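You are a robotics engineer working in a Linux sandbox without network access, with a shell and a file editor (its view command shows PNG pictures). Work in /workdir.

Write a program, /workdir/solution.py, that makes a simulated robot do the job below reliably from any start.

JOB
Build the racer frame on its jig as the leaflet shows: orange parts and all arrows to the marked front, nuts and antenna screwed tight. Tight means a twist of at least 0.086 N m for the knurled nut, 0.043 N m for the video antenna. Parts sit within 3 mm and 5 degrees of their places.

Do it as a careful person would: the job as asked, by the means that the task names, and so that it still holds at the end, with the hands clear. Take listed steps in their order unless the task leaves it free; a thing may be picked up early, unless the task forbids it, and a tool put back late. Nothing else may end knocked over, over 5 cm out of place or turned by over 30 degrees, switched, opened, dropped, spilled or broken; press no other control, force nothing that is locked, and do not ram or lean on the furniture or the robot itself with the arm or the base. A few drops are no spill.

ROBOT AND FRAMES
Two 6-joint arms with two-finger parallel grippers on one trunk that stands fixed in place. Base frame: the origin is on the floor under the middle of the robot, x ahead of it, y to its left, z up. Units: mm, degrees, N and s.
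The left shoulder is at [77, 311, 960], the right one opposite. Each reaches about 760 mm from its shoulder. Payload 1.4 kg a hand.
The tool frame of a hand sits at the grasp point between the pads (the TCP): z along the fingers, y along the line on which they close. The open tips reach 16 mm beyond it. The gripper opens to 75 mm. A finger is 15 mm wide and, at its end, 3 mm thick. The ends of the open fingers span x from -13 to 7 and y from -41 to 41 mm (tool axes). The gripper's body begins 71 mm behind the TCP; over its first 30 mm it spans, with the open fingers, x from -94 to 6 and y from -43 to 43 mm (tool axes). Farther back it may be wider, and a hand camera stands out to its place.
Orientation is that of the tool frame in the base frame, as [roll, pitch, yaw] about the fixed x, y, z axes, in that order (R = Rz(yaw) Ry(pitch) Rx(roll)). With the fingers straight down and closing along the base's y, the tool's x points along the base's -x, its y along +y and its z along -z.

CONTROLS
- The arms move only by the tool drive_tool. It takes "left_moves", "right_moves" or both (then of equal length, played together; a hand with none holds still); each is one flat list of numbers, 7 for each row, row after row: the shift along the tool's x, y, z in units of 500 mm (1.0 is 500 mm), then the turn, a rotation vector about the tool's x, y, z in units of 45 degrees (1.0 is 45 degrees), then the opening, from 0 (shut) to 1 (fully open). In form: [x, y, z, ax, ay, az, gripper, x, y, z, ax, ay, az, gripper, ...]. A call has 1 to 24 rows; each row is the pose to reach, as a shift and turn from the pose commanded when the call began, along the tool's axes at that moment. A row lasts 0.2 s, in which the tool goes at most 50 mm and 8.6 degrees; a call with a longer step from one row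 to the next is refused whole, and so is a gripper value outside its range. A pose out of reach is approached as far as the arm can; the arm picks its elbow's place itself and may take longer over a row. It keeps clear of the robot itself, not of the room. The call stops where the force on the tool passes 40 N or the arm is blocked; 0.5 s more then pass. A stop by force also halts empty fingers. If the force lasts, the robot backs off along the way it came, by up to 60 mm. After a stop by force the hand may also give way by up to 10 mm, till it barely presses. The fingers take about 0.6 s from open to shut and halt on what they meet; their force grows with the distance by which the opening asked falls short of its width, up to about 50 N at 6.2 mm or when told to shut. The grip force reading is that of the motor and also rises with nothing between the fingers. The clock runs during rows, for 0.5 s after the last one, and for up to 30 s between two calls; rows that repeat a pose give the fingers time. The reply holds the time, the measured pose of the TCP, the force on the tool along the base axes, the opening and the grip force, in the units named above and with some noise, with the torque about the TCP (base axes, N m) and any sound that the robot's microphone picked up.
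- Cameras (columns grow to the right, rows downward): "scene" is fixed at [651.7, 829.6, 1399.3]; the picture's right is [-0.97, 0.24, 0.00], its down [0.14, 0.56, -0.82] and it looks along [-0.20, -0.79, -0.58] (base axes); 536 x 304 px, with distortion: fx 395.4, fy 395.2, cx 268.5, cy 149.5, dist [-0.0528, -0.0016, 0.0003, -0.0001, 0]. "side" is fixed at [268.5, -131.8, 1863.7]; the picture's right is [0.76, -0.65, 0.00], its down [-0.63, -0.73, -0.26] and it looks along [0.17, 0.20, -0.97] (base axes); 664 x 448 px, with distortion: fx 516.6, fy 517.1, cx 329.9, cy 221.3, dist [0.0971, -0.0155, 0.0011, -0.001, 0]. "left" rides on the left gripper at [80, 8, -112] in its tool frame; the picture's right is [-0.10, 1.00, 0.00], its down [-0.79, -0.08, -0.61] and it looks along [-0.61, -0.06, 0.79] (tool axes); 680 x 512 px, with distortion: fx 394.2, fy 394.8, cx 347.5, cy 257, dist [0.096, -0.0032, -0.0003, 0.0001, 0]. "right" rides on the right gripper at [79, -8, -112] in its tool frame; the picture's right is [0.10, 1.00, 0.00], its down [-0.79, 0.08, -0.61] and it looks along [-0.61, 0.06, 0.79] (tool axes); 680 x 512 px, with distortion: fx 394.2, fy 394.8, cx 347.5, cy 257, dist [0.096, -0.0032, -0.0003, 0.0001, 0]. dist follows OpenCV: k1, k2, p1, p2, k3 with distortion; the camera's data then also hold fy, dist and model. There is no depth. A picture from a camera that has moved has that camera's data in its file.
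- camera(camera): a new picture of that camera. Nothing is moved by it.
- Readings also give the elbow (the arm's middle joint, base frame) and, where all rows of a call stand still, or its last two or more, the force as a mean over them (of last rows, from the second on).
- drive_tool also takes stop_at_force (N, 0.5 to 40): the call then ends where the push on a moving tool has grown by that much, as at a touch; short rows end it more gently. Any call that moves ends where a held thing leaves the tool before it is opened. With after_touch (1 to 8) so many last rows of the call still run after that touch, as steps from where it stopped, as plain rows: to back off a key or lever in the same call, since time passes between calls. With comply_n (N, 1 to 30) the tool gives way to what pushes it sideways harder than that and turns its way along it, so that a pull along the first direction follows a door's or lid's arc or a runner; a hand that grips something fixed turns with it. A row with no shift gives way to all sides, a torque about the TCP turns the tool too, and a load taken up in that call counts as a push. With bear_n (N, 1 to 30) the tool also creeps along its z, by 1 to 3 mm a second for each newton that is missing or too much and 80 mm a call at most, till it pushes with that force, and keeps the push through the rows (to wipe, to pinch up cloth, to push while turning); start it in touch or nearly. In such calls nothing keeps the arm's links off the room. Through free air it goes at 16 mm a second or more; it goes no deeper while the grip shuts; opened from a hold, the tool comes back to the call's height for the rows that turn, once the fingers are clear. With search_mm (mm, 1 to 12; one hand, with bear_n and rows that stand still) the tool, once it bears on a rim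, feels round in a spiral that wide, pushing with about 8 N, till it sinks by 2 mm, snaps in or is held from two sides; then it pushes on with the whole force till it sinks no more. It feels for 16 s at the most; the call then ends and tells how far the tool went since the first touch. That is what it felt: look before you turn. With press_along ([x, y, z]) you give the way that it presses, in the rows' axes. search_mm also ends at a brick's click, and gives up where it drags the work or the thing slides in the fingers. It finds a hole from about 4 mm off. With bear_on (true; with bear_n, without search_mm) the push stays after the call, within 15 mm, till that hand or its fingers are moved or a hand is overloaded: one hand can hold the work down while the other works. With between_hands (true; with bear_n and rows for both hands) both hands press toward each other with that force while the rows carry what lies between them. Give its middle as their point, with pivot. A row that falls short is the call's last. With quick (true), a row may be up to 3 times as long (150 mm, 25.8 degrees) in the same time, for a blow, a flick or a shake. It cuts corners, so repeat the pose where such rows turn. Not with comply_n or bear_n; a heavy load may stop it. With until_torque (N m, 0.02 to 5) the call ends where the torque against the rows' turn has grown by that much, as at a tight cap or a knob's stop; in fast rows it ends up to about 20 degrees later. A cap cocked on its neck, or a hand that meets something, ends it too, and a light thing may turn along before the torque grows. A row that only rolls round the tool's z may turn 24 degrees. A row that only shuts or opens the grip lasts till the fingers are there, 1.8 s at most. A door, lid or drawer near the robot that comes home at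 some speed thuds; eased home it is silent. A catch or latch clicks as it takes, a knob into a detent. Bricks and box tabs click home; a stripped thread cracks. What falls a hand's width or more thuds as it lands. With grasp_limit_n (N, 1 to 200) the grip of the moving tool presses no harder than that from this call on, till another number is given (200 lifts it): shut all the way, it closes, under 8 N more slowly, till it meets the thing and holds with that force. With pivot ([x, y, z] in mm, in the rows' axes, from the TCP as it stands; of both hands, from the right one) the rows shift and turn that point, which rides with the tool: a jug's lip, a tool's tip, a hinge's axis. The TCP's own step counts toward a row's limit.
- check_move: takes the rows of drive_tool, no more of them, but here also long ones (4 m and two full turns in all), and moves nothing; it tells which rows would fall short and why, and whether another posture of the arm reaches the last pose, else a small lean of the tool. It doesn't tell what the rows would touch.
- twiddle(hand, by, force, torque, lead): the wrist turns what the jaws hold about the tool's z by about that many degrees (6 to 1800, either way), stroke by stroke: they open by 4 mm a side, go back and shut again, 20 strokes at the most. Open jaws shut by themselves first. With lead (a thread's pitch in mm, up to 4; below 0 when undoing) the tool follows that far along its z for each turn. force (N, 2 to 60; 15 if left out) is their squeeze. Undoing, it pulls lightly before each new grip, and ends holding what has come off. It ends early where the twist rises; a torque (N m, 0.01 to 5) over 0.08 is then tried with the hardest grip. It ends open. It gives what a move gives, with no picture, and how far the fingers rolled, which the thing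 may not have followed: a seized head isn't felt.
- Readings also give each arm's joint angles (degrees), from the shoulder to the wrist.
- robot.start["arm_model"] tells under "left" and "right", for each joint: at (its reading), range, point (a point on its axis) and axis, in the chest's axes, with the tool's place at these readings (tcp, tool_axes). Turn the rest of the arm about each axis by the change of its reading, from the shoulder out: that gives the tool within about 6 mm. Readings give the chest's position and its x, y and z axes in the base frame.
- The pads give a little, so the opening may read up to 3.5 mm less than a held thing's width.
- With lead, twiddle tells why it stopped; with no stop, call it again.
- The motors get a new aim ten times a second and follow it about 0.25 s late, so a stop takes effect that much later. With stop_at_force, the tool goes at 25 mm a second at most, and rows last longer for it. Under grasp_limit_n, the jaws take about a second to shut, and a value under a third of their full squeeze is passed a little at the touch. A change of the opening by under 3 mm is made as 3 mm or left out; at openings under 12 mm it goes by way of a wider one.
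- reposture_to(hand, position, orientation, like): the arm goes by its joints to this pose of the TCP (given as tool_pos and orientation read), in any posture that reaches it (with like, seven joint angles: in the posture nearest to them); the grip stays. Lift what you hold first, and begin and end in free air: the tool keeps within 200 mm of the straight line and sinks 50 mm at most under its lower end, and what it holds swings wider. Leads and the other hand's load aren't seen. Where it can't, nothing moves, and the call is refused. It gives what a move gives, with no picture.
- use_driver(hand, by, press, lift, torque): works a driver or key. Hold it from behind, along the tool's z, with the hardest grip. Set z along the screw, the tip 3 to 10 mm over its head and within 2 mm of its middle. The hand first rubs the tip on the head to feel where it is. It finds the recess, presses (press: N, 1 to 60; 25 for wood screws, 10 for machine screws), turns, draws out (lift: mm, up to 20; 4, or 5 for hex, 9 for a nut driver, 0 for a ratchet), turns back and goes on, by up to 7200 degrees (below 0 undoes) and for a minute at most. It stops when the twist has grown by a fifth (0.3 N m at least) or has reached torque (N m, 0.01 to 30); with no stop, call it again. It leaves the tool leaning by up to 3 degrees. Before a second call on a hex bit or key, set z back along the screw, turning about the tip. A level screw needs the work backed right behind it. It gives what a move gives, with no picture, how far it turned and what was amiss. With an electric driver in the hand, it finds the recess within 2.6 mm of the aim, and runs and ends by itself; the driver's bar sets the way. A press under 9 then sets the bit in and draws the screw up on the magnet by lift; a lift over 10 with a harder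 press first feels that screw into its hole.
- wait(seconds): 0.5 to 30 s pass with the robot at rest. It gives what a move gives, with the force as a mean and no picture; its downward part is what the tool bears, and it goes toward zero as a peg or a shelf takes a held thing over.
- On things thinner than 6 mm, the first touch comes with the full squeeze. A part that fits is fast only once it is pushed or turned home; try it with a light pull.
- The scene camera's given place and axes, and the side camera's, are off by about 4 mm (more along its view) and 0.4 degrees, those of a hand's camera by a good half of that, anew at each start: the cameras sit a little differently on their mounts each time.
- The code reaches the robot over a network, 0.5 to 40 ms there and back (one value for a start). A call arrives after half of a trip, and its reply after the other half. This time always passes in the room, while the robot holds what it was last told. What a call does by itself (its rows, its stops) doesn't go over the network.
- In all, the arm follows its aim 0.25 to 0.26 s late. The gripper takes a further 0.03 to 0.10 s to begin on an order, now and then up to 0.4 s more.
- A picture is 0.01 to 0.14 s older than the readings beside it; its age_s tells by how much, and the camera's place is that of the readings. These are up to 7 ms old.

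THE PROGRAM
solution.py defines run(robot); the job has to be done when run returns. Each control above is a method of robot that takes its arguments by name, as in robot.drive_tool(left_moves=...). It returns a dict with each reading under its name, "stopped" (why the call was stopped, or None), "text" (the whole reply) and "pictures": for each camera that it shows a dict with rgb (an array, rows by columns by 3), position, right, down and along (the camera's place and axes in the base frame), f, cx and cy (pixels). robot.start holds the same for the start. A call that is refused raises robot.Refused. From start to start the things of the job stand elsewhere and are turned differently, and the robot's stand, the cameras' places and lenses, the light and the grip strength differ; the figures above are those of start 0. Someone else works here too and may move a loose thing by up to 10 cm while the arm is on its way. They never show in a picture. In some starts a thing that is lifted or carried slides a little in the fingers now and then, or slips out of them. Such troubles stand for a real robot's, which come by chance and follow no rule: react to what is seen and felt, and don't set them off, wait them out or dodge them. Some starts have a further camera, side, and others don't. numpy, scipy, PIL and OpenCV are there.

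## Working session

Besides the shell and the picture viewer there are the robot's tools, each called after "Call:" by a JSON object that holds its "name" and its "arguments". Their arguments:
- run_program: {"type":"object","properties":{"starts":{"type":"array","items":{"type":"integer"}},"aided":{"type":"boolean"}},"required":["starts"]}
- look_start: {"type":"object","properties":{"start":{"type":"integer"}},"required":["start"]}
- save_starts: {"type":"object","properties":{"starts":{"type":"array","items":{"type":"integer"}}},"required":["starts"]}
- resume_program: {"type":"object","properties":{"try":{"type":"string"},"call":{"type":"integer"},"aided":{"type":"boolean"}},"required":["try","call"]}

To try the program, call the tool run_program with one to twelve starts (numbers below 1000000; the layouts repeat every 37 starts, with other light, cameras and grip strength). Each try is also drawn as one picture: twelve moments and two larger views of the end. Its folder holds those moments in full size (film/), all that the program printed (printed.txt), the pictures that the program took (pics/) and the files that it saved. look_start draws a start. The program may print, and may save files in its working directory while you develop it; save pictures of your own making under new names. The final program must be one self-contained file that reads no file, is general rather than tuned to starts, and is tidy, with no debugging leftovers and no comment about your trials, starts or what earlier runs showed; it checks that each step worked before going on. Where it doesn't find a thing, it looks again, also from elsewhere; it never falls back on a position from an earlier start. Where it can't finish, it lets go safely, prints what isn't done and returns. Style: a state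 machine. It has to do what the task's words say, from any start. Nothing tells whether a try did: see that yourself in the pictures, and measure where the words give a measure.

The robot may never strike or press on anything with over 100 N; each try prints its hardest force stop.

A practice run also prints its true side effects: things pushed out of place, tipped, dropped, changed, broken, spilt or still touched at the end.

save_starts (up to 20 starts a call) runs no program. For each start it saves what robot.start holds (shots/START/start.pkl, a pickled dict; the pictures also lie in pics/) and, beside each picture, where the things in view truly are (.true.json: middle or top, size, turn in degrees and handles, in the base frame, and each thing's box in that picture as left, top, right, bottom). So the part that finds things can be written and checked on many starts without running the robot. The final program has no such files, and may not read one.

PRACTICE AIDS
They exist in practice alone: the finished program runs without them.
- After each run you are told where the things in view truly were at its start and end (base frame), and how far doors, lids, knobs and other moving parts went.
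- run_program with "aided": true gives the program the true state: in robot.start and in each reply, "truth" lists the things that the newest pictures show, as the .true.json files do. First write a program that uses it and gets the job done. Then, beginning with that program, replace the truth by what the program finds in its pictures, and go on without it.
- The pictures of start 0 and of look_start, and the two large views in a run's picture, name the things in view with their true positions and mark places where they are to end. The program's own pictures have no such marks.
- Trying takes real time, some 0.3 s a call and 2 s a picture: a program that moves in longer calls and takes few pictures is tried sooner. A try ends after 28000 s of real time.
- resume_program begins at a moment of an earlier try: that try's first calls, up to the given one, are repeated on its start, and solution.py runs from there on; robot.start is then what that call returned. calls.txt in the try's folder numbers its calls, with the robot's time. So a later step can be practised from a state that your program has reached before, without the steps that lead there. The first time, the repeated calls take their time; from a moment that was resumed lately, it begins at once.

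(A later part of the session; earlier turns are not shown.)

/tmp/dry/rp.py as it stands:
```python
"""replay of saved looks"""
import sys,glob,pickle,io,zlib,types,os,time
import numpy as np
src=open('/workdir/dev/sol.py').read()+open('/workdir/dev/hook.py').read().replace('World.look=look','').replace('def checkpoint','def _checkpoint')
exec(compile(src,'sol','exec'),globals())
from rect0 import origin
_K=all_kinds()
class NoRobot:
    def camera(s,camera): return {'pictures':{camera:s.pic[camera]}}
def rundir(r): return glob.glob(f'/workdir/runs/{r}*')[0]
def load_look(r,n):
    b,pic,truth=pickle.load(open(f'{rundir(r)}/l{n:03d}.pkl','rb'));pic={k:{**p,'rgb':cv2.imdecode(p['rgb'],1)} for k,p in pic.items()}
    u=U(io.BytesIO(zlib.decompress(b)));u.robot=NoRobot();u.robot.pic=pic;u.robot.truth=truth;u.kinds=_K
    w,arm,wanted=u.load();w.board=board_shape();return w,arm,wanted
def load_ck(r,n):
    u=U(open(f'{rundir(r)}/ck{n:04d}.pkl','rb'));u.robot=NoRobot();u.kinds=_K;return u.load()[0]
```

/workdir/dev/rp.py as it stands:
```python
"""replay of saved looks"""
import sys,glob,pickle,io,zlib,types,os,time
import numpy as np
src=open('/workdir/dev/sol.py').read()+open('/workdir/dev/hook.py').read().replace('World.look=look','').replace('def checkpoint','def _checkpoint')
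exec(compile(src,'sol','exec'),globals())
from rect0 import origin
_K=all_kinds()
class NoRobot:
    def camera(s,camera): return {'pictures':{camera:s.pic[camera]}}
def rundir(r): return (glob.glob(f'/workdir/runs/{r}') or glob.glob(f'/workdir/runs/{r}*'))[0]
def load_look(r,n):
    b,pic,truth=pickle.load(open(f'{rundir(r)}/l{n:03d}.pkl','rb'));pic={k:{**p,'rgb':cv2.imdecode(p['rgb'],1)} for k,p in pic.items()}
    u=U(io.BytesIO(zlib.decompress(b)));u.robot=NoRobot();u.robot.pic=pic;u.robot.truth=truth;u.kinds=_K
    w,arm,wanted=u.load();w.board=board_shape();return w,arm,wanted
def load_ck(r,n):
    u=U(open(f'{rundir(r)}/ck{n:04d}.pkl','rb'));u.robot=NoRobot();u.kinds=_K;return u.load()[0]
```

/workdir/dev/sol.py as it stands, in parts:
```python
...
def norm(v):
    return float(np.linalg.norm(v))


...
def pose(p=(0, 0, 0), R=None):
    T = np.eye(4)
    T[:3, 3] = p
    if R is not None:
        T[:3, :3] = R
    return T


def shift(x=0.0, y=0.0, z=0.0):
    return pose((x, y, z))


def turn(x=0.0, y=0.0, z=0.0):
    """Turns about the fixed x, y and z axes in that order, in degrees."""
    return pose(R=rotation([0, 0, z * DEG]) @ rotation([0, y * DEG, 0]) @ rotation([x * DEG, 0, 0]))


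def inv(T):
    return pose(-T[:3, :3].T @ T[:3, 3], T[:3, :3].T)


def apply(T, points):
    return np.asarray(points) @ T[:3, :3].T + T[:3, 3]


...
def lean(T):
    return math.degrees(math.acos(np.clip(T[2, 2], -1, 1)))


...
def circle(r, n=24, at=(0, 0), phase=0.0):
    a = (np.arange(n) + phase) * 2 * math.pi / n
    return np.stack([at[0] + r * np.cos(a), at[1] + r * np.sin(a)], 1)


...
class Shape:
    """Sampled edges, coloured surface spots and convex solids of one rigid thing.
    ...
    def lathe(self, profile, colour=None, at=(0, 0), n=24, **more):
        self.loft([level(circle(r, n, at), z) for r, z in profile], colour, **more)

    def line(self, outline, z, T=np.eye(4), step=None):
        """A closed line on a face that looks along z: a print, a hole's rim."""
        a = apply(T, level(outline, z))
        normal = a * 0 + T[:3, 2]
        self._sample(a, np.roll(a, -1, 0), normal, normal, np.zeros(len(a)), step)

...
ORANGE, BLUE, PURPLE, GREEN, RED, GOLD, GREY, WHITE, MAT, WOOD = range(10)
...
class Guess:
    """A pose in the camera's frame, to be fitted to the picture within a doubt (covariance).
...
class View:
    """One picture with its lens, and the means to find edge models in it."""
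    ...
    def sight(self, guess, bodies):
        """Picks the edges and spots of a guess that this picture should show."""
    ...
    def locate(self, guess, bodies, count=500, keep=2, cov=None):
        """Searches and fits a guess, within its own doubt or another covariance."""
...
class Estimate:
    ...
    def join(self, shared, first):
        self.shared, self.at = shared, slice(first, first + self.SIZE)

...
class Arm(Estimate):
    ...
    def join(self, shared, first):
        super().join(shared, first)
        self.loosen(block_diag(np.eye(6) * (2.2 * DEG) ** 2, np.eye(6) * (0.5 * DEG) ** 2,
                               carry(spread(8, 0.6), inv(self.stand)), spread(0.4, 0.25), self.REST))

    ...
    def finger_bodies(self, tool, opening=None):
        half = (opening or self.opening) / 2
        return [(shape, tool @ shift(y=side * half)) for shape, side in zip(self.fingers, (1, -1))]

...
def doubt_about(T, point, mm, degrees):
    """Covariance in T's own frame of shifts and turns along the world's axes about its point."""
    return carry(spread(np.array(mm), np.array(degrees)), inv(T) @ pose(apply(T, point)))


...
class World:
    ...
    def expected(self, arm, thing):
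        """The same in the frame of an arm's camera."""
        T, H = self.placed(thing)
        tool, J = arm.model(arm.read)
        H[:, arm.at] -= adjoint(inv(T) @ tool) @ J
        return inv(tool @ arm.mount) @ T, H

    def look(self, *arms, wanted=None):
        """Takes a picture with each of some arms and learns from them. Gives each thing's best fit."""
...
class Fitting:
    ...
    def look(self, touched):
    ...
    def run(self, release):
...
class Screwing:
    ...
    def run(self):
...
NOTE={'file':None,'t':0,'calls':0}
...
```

```bash
cd /workdir/dev; cat > t61.py <<'EOF'
from rp import *
import rp,re
NOTE['print']=0
def nut2(mode):
    s=Shape(1);r,rim,bevel,top=7.58,6.82,0.93,10.07
    s.lathe([(rim,0),(r,bevel),(r,top-bevel),(rim,top)],PURPLE)
    for T in (np.eye(4),shift(z=top)@turn(x=180)):
        s.line(circle(1.96,12),top,T,step=(1,0.5,0.5,0.3)[mode])
        if mode in(1,3): s.line(circle(6.9,24),top,T)
    return s
SH=[nut2(m) for m in range(4)]
def test(run,n):
    w,arms,wanted=load_look(run,n);arm=arms[0]
    th=wanted if wanted is not None and wanted.kind.name=='knurled nut' else None
    if th is None: return
    view=View(w.robot.pic[arm.hand]);w.look(arm,wanted=th)
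    if not th.lying: print(n,'lost');return
    T,H=w.expected(arm,None);k=th.kind;mid=apply(th.T,k.middle);eye=inv(T)[:3,3];view.fingers=arm.finger_bodies(inv(arm.mount))
    row=[]
    for sh in SH:
        res=[]
        for rest in k.rests:
            best=None
            for yaw in range(0,180 if lean(rest)>1 else 1,20):
                lie=turn(z=yaw)@pose(-apply(rest,k.middle))@rest
                P=pose(mid)@lie
                g=Guess(sh,T@P,doubt_about(P,k.middle,[1.5,1.5,2],[.5,.5,8]));view.sight(g,[]);g=view.locate(g,[],100,1)
                if best is None or g.quality>best.quality: best=g
            res.append(best.share)
        row.append(f'{res[0]:.2f}/{res[1]:.2f}')
    print(run[-2:],n,'dist',round(norm(mid-eye)),'up/side',' '.join(row),flush=True)
for n in (243,246,247,253,254,255,258,259,261,262,263): test('026_start58',n)
for s in (37,38,42,47,53,58,68,71):
    L=open(f'/workdir/runs/026_start{s}/log.txt').read().split('\n')
    i=[i for i,l in enumerate(L) if 'PLAN knur' in l][0]
    for n in [int(x.split()[-1]) for x in L[i:i+25] if '  film' in x][:3:2]: test(f'026_start{s}',n)
EOF
timeout 570 python3 t61.py
```

```text
58 243 dist 159 up/side 0.56/0.86 0.46/0.78 0.54/0.77 0.47/0.77
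58 246 dist 197 up/side 0.59/0.95 0.57/0.86 0.55/0.95 0.55/0.87
58 247 dist 181 up/side 0.71/0.85 0.64/0.82 0.66/0.87 0.60/0.84
58 253 dist 169 up/side 0.60/1.00 0.56/0.83 0.60/1.00 0.58/0.84
58 254 dist 167 up/side 0.56/0.96 0.58/0.83 0.57/0.94 0.62/0.83
58 255 dist 153 up/side 0.64/0.97 0.59/0.87 0.64/0.97 0.61/0.88
58 258 dist 166 up/side 0.63/0.94 0.58/0.82 0.65/0.92 0.62/0.83
58 259 dist 166 up/side 0.55/0.95 0.53/0.83 0.62/0.94 0.54/0.82
58 261 dist 167 up/side 0.55/0.97 0.48/0.84 0.56/0.95 0.54/0.84
58 262 dist 152 up/side 0.50/0.98 0.54/0.86 0.52/0.95 0.54/0.86
58 263 dist 147 up/side 0.52/0.98 0.52/0.87 0.52/0.98 0.53/0.88
37 242 dist 162 up/side 1.00/0.67 0.93/0.65 1.00/0.65 0.94/0.67
37 244 dist 146 up/side 0.95/0.61 0.93/0.67 0.97/0.66 0.94/0.70
38 265 dist 170 up/side 0.99/0.87 0.91/0.68 0.99/0.78 0.92/0.66
38 267 dist 144 up/side 0.89/0.68 0.83/0.53 0.84/0.62 0.80/0.50
42 222 dist 159 up/side 0.94/0.63 0.86/0.59 0.93/0.61 0.86/0.63
42 224 dist 146 up/side 0.81/0.51 0.81/0.50 0.77/0.47 0.78/0.57
47 240 dist 162 up/side 1.00/0.64 0.95/0.51 1.00/0.59 0.95/0.50
47 242 dist 147 up/side 0.78/0.54 0.84/0.46 0.75/0.52 0.83/0.58
53 205 dist 173 up/side 0.89/0.82 0.86/0.68 0.92/0.73 0.88/0.64
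53 207 dist 144 up/side 0.90/0.83 0.93/0.65 0.92/0.75 0.94/0.60
58 200 dist 177 up/side 0.96/0.87 0.90/0.70 0.98/0.78 0.90/0.68
58 202 dist 145 up/side 0.98/0.81 0.95/0.66 0.98/0.73 0.93/0.64
68 265 dist 176 up/side 0.99/0.82 0.91/0.66 0.99/0.72 0.91/0.61
68 267 dist 152 up/side 0.93/0.58 0.94/0.58 0.94/0.60 0.95/0.62
71 192 dist 170 up/side 0.86/0.69 0.86/0.62 0.88/0.59 0.87/0.60
71 194 dist 141 up/side 0.94/0.75 0.90/0.61 0.95/0.69 0.90/0.58
```

```bash
cd /workdir; wc -l src/*; cat dev/cfg.json; ls runs | tail -3; cat src/10_geom.py src/20_models.py
```

```text
   334 src/10_geom.py
   197 src/20_models.py
   322 src/30_vision.py
   351 src/40_arm.py
   119 src/50_kinds.py
   407 src/60_world.py
   361 src/70_plan.py
   383 src/75_skills.py
   211 src/80_job.py
  2685 total
{"max_wall":9000}
026_start66
026_start68
026_start71
"""Builds the racer frame on its jig.

Every picture of a hand camera is matched against edge models of the board and the parts.
That gives the true pose of the hand, of the part it holds and of the pins it goes onto.
The world frame is the board's: origin on its top under the middle of the frame, x to the
frame's tail, z up. Poses are 4x4 matrices, twists are (shift in mm, turn in radians).
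"""
import collections
import contextlib
import itertools
import math

import cv2
import numpy as np
from scipy.linalg import block_diag
from scipy.spatial import ConvexHull, cKDTree

cv2.setNumThreads(1)
RNG = np.random.default_rng(0)
DEG = math.pi / 180
UP = np.array([0.0, 0.0, 1.0])


# ---------------------------------------------------------------- poses

def unit(v):
    v = np.asarray(v, float)
    return v / np.maximum(np.linalg.norm(v, axis=-1, keepdims=True), 1e-12)


def norm(v):
    return float(np.linalg.norm(v))


def wrap(degrees):
    return (degrees + 180) % 360 - 180


def rotation(vector):
    return cv2.Rodrigues(np.asarray(vector, float))[0]


def rotvec(R):
    axis = np.array([R[2, 1] - R[1, 2], R[0, 2] - R[2, 0], R[1, 0] - R[0, 1]]) / 2
    sine, cosine = norm(axis), (np.trace(R) - 1) / 2
    if cosine < -0.99:
        return cv2.Rodrigues(np.ascontiguousarray(R))[0].ravel()
    return axis * (math.atan2(sine, cosine) / sine if sine > 1e-9 else 1.0)


def pose(p=(0, 0, 0), R=None):
    T = np.eye(4)
    T[:3, 3] = p
    if R is not None:
        T[:3, :3] = R
    return T


def shift(x=0.0, y=0.0, z=0.0):
    return pose((x, y, z))


def turn(x=0.0, y=0.0, z=0.0):
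    """Turns about the fixed x, y and z axes in that order, in degrees."""
    return pose(R=rotation([0, 0, z * DEG]) @ rotation([0, y * DEG, 0]) @ rotation([x * DEG, 0, 0]))


def inv(T):
    return pose(-T[:3, :3].T @ T[:3, 3], T[:3, :3].T)


def apply(T, points):
    return np.asarray(points) @ T[:3, :3].T + T[:3, 3]


def twist(T):
    return np.concatenate([T[:3, 3], rotvec(T[:3, :3])])


def untwist(v):
    return pose(v[:3], rotation(v[3:]))


def blend(A, B, share):
    return A @ untwist(share * twist(inv(A) @ B))


def skew(v):
    return np.array([[0, -v[2], v[1]], [v[2], 0, -v[0]], [-v[1], v[0], 0]])


def adjoint(T):
    """Carries a twist from T's own frame to the frame that T is given in."""
    A = np.zeros((6, 6))
    A[:3, :3] = A[3:, 3:] = T[:3, :3]
    A[:3, 3:] = skew(T[:3, 3]) @ T[:3, :3]
    return A


def carry(cov, T):
    A = adjoint(T)
    return A @ cov @ A.T


def spread(mm, degrees):
    """Covariance of a twist from its standard deviations."""
    return np.diag(np.concatenate([np.ones(3) * mm, np.ones(3) * degrees * DEG]) ** 2)


def heading(T):
    return math.degrees(math.atan2(T[1, 0], T[0, 0]))


def lean(T):
    return math.degrees(math.acos(np.clip(T[2, 2], -1, 1)))


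def angle_between(A, B):
    return math.degrees(norm(rotvec(A[:3, :3].T @ B[:3, :3])))


# ---------------------------------------------------------------- edge models

def circle(r, n=24, at=(0, 0), phase=0.0):
    a = (np.arange(n) + phase) * 2 * math.pi / n
    return np.stack([at[0] + r * np.cos(a), at[1] + r * np.sin(a)], 1)


def rounded(corners, n=4):
    """Outline through corners (x, y, radius), each rounded off with its radius."""
    corners = np.asarray(corners, float)
    points = []
    for before, here, after in zip(np.roll(corners, 1, 0), corners, np.roll(corners, -1, 0)):
        a, b = unit(before[:2] - here[:2]), unit(after[:2] - here[:2])
        if here[2] == 0:
            points.append(here[:2])
            continue
        half = math.acos(np.clip(a @ b, -1, 1)) / 2
        centre = here[:2] + unit(a + b) * here[2] / math.sin(half)
        ends = [here[:2] + d * here[2] / math.tan(half) - centre for d in (a, b)]
        first = math.atan2(ends[0][1], ends[0][0])
        sweep = wrap(math.degrees(math.atan2(ends[1][1], ends[1][0]) - first)) * DEG
        for t in first + sweep * np.linspace(0, 1, n + 1):
            points.append(centre + here[2] * np.array([math.cos(t), math.sin(t)]))
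    return np.array(points)


def oblong(x0, x1, y0, y1, r=0.0):
    return rounded([(x1, y0, r), (x1, y1, r), (x0, y1, r), (x0, y0, r)], 3)


def mirrored(half):
    """Completes an outline from its y > 0 half, listed from +x to -x."""
    half = np.array(half, float)
    return np.vstack([half, half[::-1] * [1, -1, 1][:half.shape[1]]])


def quartered(quarter):
    """Completes an outline from its quarter with x, y > 0."""
    return mirrored(quarter + [(-x, *rest) for x, *rest in quarter[::-1]])


def softened(outline):
    """Cuts an outline's corners, twice."""
    for _ in range(2):
        after = np.roll(outline, -1, 0)
        outline = np.stack([0.75 * outline + 0.25 * after, 0.25 * outline + 0.75 * after], 1).reshape(-1, 2)
    return outline


def level(outline, z):
    return np.column_stack([outline, np.full(len(outline), float(z))])


def pieces(length, step):
    return np.maximum(1, np.round(length / step)).astype(int)


class Solid:
    """A convex lump that hides what lies behind it and that the hands must keep out of."""

    def __init__(self, points):
        hull = ConvexHull(points)
        self.points = points[hull.vertices]
        self.planes = np.unique(np.round(hull.equations, 3), axis=0)
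        self.centre = (points.min(0) + points.max(0)) / 2
        self.radius = np.linalg.norm(points - self.centre, axis=1).max()


class Shape:
    """Sampled edges, coloured surface spots and convex solids of one rigid thing.

    An edge row holds its point, its direction, the normals of its two faces and whether
    it shows only in outline. A spot row holds its point, its normal and its colour.
    """

    def __init__(self, step=1.5):
        self.step = step
        self.edges = np.zeros((0, 13))
        self.spots = np.zeros((0, 7))
        self.solids = []

    def _sample(self, a, b, n1, n2, smooth, step):
        count = pieces(np.linalg.norm(b - a, axis=1), step or self.step)
        i = np.repeat(np.arange(len(a)), count)
        t = np.concatenate([(np.arange(c) + 0.5) / c for c in count])[:, None]
        rows = np.column_stack([a[i] + (b - a)[i] * t, unit(b - a)[i], n1[i], n2[i], smooth[i]])
        self.edges = np.vstack([self.edges, rows])

    def loft(self, rings, colour=None, T=np.eye(4), step=None, convex=True):
        """A body through rings of equally many points, counter-clockwise from the last."""
        rings = apply(T, np.array(rings))
        ahead = np.roll(rings, -1, 1)
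        sides = unit(np.cross(ahead[:-1] - rings[1:], ahead[1:] - rings[:-1]))
        caps = unit(np.cross(rings, ahead).sum(1))
        faces = np.concatenate([-caps[0] + 0 * sides[:1], sides, caps[-1] + 0 * sides[:1]])
        groups = ((rings, ahead, faces[:-1], faces[1:]),
                  (rings[:-1], rings[1:], np.roll(sides, 1, 1), sides))
        for group in groups:
            a, b, n1, n2 = (g.reshape(-1, 3) for g in group)
            self._sample(a, b, n1, n2, (n1 * n2).sum(1) > 0.6, step)
        if convex:
            self.lump(rings[:, ::max(1, rings.shape[1] // 12)].reshape(-1, 3))
        if colour is not None:
            self._cover(rings, ahead, sides, caps, colour, convex)

    def _cover(self, rings, ahead, sides, caps, colour, convex):
        a, b, c, d = (g.reshape(-1, 3) for g in (rings[:-1], ahead[:-1], rings[1:], ahead[1:]))
        normals = sides.reshape(-1, 3)
        if convex:
            for ring, after, cap in ((rings[0], ahead[0], -caps[0]), (rings[-1], ahead[-1], caps[-1])):
                middle = ring * 0 + ring.mean(0)
                a, b, c, d = (np.vstack(p) for p in ((a, ring), (b, after), (c, middle), (d, middle)))
                normals = np.vstack([normals, ring * 0 + cap])
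        area = np.linalg.norm(np.cross(d - a, c - b), axis=1) / 2
        count = int(np.clip(area.sum() / 14, 6, 200))
        i = np.searchsorted(np.cumsum(area), (np.arange(count) + 0.5) / count * area.sum())
        u, v = (0.15 + 0.7 * (np.arange(count)[:, None] * k % 1) for k in (0.7549, 0.5698))
        points = (a[i] * (1 - u) + b[i] * u) * (1 - v) + (c[i] * (1 - u) + d[i] * u) * v
        self.paint(points, colour, normals[i])

    def prism(self, outline, z0, z1, colour=None, bevel=0.0, **more):
        rings = [level(outline, z0), level(outline, z1)]
        if bevel:
            small = (outline - outline.mean(0)) * (1 - 2 * bevel / np.ptp(outline, axis=0)) + outline.mean(0)
            rings = [level(small, z0), level(outline, z0 + bevel), level(outline, z1 - bevel), level(small, z1)]
        self.loft(rings, colour, **more)

    def lathe(self, profile, colour=None, at=(0, 0), n=24, **more):
        self.loft([level(circle(r, n, at), z) for r, z in profile], colour, **more)

    def line(self, outline, z, T=np.eye(4), step=None):
        """A closed line on a face that looks along z: a print, a hole's rim."""
        a = apply(T, level(outline, z))
        normal = a * 0 + T[:3, 2]
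        self._sample(a, np.roll(a, -1, 0), normal, normal, np.zeros(len(a)), step)

    def add(self, other, T):
        """Takes in another shape, placed at T."""
        self.edges = np.vstack([self.edges, move_edges(other.edges, T)])
        self.spots = np.vstack([self.spots, move_spots(other.spots, T)])
        for solid in other.solids:
            self.lump(apply(T, solid.points))

    def cloud(self, solids=None, step=2.5):
        """Points all over the solids' faces, about that far apart."""
        points = []
        for solid in solids or self.solids:
            for corners in solid.points[ConvexHull(solid.points).simplices]:
                lengths = np.linalg.norm(corners - np.roll(corners, 1, 0), axis=1)
                a, b, c = np.roll(corners, 1 - int(lengths.argmin()), 0)
                u, v = (g.reshape(-1, 1) for g in np.meshgrid(
                    *(np.linspace(0, 1, 2 + int(2 * n / step)) for n in (lengths.min(), lengths.max()))))
                points.append((a * (1 - u) + b * u) * (1 - v) + c * v)
        points = np.vstack(points)
        return points[np.unique(np.round(points / step), axis=0, return_index=True)[1]]

    def lump(self, points):
        self.solids.append(Solid(np.asarray(points, float)))

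    def slab(self, outline, z0, z1):
        self.lump(np.vstack([level(outline, z0), level(outline, z1)]))

    def paint(self, points, colour, normal=UP):
        rows = np.column_stack([points, points * 0 + normal, np.full(len(points), colour)])
        self.spots = np.vstack([self.spots, rows])

    def fill(self, outline, z, colour, step=4.0):
        """Colours the inside of an outline on a level face."""
        lo, hi = outline.min(0), outline.max(0)
        grid = itertools.product(*(np.arange(a + step / 3, b, step) for a, b in zip(lo, hi)))
        contour = outline.astype(np.float32)
        inside = [p for p in grid if cv2.pointPolygonTest(contour, p, True) > step / 5]
        self.paint(level(np.array(inside), z), colour)


def move_edges(edges, T):
    R = T[:3, :3].T
    return np.column_stack([apply(T, edges[:, :3]), edges[:, 3:6] @ R, edges[:, 6:9] @ R,
                            edges[:, 9:12] @ R, edges[:, 12]])


def move_spots(spots, T):
    return np.column_stack([apply(T, spots[:, :3]), spots[:, 3:6] @ T[:3, :3].T, spots[:, 6]])


def hidden(points, bodies, margin=-0.3):
    """Which points (camera frame) lie behind a solid of the bodies [(shape, pose), ...]."""
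    out = np.zeros(len(points), bool)
    distance = np.linalg.norm(points, axis=1)
    rays = points / distance[:, None]
    for shape, T in bodies if len(points) else ():
        local, eye = apply(inv(T), points), inv(T)[:3, 3]
        centres = apply(T, [s.centre for s in shape.solids])
        along = rays @ centres.T
        radii = np.array([s.radius for s in shape.solids]) + max(margin, 0)
        near = ((centres ** 2).sum(1) - along ** 2 < radii ** 2) & (along - radii < distance[:, None])
        for k in np.flatnonzero(near.any(0)):
            i = np.flatnonzero(near[:, k] & ~out)
            planes = shape.solids[k].planes
            here = local[i] @ planes[:, :3].T + planes[:, 3] - margin
            there = planes[:, :3] @ eye + planes[:, 3] - margin
            t = here / (here - there + 1e-9)
            enter = np.where(here > 0, np.where(there > 0, 2, t), 0).max(1)
            leave = np.where((there > 0) & (here <= 0), t, 1).min(1)
            out[i] = enter < leave
    return out


def behind_balls(points, balls):
    """Which points (camera frame) lie behind one of the balls (rows of middle and radius)."""
    distance = np.linalg.norm(points, axis=-1, keepdims=True)
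    along = points / distance @ balls[:, :3].T
    return (((balls[:, :3] ** 2).sum(1) - along ** 2 < balls[:, 3] ** 2) & (along > 0) & (along < distance)).any(-1)


# ---------------------------------------------------------------- the things

ORANGE, BLUE, PURPLE, GREEN, RED, GOLD, GREY, WHITE, MAT, WOOD = range(10)
CORNERS = np.array([(1, 1), (-1, 1), (-1, -1), (1, -1)])
INNER, OUTER = 15.25, 28
RAILS = ([(-154.6, 93.9, y, 8) for y in (195.75, 277.53)]
         + [(10, 100, y + side * 13, 8) for y in (-163, -267) for side in (1, -1)]
         + [(-51, -19, y + side * INNER, 7) for y in (-163, -239) for side in (1, -1)])
PEG = (-35, -300)


def arrow(tip, neck, tail, wide, narrow):
    return np.array([(tip, 0), (neck, -wide), (neck, -narrow), (tail, -narrow),
                     (tail, narrow), (neck, narrow), (neck, wide)])


def board_shape():
    s = Shape(2)
    s.prism(oblong(-179.46, 119.44, -339.34, 339.18, 6.95), -11, 0, step=9)
    s.fill(oblong(-178, 118, -338, 338), 0, WOOD, 30)
    s.paint(level(np.array([(x, y) for x in (-200, 135) for y in range(-330, 340, 30)]
                           + [(x, y) for y in (-360, 360) for x in range(-180, 130, 20)]), -11), MAT)
    for corner in CORNERS:
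        s.prism(circle(10.93, 24, corner * 80), 0, 19.77, WHITE)
    for end in (turn(), turn(z=180)):
        wall, side, top = 72.73, 20.78, 19.84
        s.prism(oblong(wall, 77.7, -side, side), 0, top, WHITE, T=end, step=3)
        cheek = oblong(52.26, wall, 15.5, side)
        for outline in (cheek, cheek[::-1] * [1, -1]):
            s.prism(outline, 0, top, T=end, step=3)
    s.slab(oblong(-72, 72, -15, 15), 0, 18)
    for x0, x1, y, top in RAILS:
        s.prism(oblong(x0, x1, y - 4, y + 4), 0, top, step=6)
    s.slab(circle(1.5, 6, PEG), 0, 7)
    return s


def base_shape():
    s = Shape(1.5)
    outline = softened(quartered([(72.6, 13.08), (72.51, 15.4), (66, 15.69), (50, 15.01), (40.45, 14.41), (35.88, 35.34), (22.56, 36.56), (10.18, 20.38)]))
    s.prism(outline, 18, 20, convex=False)
    s.fill(outline, 20, GREY, 8)
    s.line(arrow(-69.75, -63.28, -58.44, 5.44, 2.0), 20)
    s.slab(oblong(-72, 72, -15, 15), 18, 20)
    s.slab(oblong(-30, 30, -21, 21), 18, 20)
    for x in (1, -1):
        s.slab(np.vstack([circle(8, 8, (x * OUTER, y)) for y in (OUTER, -OUTER)]), 18, 20)
    for corner in CORNERS:
        thick, thin_pin = 1.99, 1.49
        s.lathe([(thick, 20), (thick, 60.34), (1.07, 62.47)], at=corner * OUTER, n=12, step=2)
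        s.lathe([(thin_pin, 20), (thin_pin, 47.58), (0.82, 49.43)], at=corner * INNER, n=12, step=2)
    return s


def finger_shape(side):
    """The finger on the tool's +y or -y side, with its pad at y = 0."""
    s = Shape(1.5)
    rings = [level(oblong(x0, x1, *sorted((side * inside, side * outside))), z) for z, x0, x1, inside, outside in (
        (-62, -62.0, 7.56, 3.06, 25.94), (-45, -48.33, 5.84, 2.87, 21.44), (-28, -44.19, 6.03, 1.75, 13.99),
        (-8, -28.43, 5.02, 1.04, 7.17), (4, -16.22, 5.7, 0.09, 4.84), (13, -8.17, 5.69, 0.16, 3.15), (16, -5.35, 5.22, 0.21, 2.9))]
    s.loft(rings, convex=False)
    s.edges = s.edges[(np.abs(s.edges[:, 5]) > 0.3) & (s.edges[:, 2] > -48) | (s.edges[:, 2] > 14)]
    for pair in zip(rings, rings[1:]):
        s.lump(np.vstack(pair))
    s.slab(oblong(-94, 8, *sorted((-side * 45, side * 28))), -86, -62)
    return s


def waisted_plate():
    s = Shape(1.5)
    outline = softened(quartered([(41.06, 19.41), (33.46, 37.08), (20.8, 34.66), (10.1, 20.53)]))
    s.prism(outline, 0, 2, convex=False)
    s.fill(outline, 2, GREY, 7)
    s.slab(oblong(-38, 38, -21, 21), 0, 2)
    for x in (1, -1):
        s.slab(outline[outline[:, 0] * x > 18][::2], 0, 2)
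    for corner in CORNERS:
        s.line(circle(2.44, 12, corner * OUTER), 2)
    return s


def clamp_shape():
    s = waisted_plate()
    for corner in CORNERS:
        s.line(circle(1.89, 12, corner * INNER), 2)
    return s


def top_shape():
    s = waisted_plate()
    s.prism(rounded(quartered([(33.79, 10.5, 2), (15.13, 14.56, 0)])), 2, 3.71)
    return s


def circuit_board(half, colour, grommet):
    s = Shape(1.2)
    s.prism(oblong(-half, half, -half, half, 2.56), 3.85, 3.89, colour)
    for corner in CORNERS:
        s.lathe([(2.46, 0), (3.37, 7.23)], grommet, corner * INNER, 12)
        s.line(circle(1.76, 12, corner * INNER), 7.55)
    return s


def speed_shape():
    s = circuit_board(19.93, GREEN, PURPLE)
    long, wide, top = 14.97, 11.05, 7.41
    s.prism(oblong(-long, long, -wide, wide, 1), 4.59, top, GREEN)
    mark = arrow(-13.25, -5.6, 0.04, 6.66, 2.44)
    s.line(mark, top)
    s.fill(mark, top, WHITE, 2)
    return s


def flight_shape():
    s = circuit_board(18.97, RED, WHITE)
    s.prism(oblong(-4.71, 4.45, 11.53, 18.9), 4.01, 7.36, WHITE)
    s.prism(oblong(-6.66, 6.38, -18.23, -13.15), 4.22, 7.17, WHITE)
    s.prism(oblong(13.59, 18.15, -6.44, 6.61), 7.1, 7.14, WHITE)
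    s.prism(oblong(0.33, 11.34, -5.43, 5.58), 4.12, 5.57, GREY)
    mark = arrow(-17.41, -8.79, -2.1, 7.09, 2.66)
    s.line(mark, 4.27)
    s.fill(mark, 4.6, WHITE, 2)
    return s


def nut_shape():
    s = Shape(1)
    r, rim, bevel, top = 7.58, 6.82, 0.93, 10.07
    s.lathe([(rim, 0), (r, bevel), (r, top - bevel), (rim, top)], PURPLE)
    s.line(circle(1.96, 12), top)
    return s


def motor_shape(colour):
    """A motor arm along +x, with the motor's axis at the origin."""
    s = Shape(1.5)
    outline = softened(mirrored([(16.4, 4.88), (6.94, 12.24), (-11.81, 11.4), (-22.11, 6.02), (-35.35, 6.18), (-92.41, 6.26), (-97.59, 5.46), (-99.29, 2.17)]))
    s.prism(outline, 0, 5, convex=False)
    s.slab(oblong(-101, -10, -6, 6), 0, 5)
    s.slab(circle(13, 12), 0, 5)
    bell, lid, shaft = 13.01, 21.62, 1.82
    s.lathe([(bell, 7.92), (bell, lid - 1), (12.58, lid)])
    s.paint(level(circle(bell, 40), 15), colour, level(circle(1, 40), 0))
    s.lathe([(shaft, lid + 2), (shaft, 40.01)], n=12)
    s.prism(oblong(-55.61, -24.61, -1, 1) * [1, 3.77], 5, 7.78, colour)
    s.fill(oblong(-100, -60, -6, 6), 5, GREY, 5)
    for x, r in ((OUTER, 1.75), (INNER, 1.31)):
        s.line(circle(r, 12, ((x - 80) * math.sqrt(2), 0)), 5)
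    return s


def sleeved_mount(colour, way):
    """Two sleeves on the y axis, with wings that run along x (way: 1 or -1) to a body."""
    s = Shape(1.5)
    r, low, top, wing_low, wing_top, half = 5.34, 7.13, 30.67, 8.63, 28.34, 1.72
    for side in (1, -1):
        sleeve, root = np.array([0, side * OUTER]), np.array([way * 17.41, side * 11.65])
        s.lathe([(r, low), (r, top - 0.86), (r - 0.7, top)], colour, sleeve, 20)
        s.line(circle(2.96, 12, sleeve), top)
        along = root - sleeve
        T = pose((*sleeve, 0)) @ turn(z=math.degrees(math.atan2(along[1], along[0])))
        s.prism(oblong(r - 1, norm(along), -half, half), wing_low, wing_top, colour, T=T)
    return s


def cage_shape():
    s = sleeved_mount(ORANGE, -1)
    cheek = rounded([(-15.49, 0, 1), (-15.65, 30.05, 2), (-36.56, 29.94, 3), (-42.09, 15.56, 3), (-40.53, 0, 1)], 2)
    inside, outside = 10.24, 13.89
    for z0, z1 in ((inside, outside), (-outside, -inside)):
        s.prism(cheek, z0, z1, ORANGE, T=turn(x=90))
    camera = shift(-26.87, 0, 15.29) @ turn(y=-66.83)
    s.prism(oblong(-9.06, 8.37, -1, 1) * [1, 9.5], -6.57, 7.17, GREY, T=camera)
    s.lathe([(7.34, 11.67), (7.47, 16.32)], GREY, n=16, T=camera)
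    s.lathe([(5.8, 6.5), (6.0, 11.09)], n=16, T=camera)
    s.slab(oblong(-43, -16, -10, 10), 0, 2)
    return s


def tail_shape():
    s = sleeved_mount(BLUE, 1)
    half, top, stud = 13.79, 30.29, (32.93, 0)
    s.prism(oblong(15.99, 41.62, -half, half, 2.64), 0, top, BLUE)
    s.prism(circle(4.62, 6, stud), top, 31.63, GOLD)
    s.lathe([(3.21, 32.58), (3.14, 36.15), (2.11, 38.52)], GOLD, stud, 12)
    return s


def antenna_shape():
    s = Shape(1.2)
    foot, neck, stem, cap = 10.07, 33.94, 2.38, 8.28
    s.prism(circle(6.92, 6), 0, foot, GOLD)
    s.lathe([(stem, foot), (stem, neck)], GREY, n=12)
    s.lathe([(2.68, neck), (cap, 39.55), (cap, 51.06), (6.78, 54.03)], RED)
    return s
```

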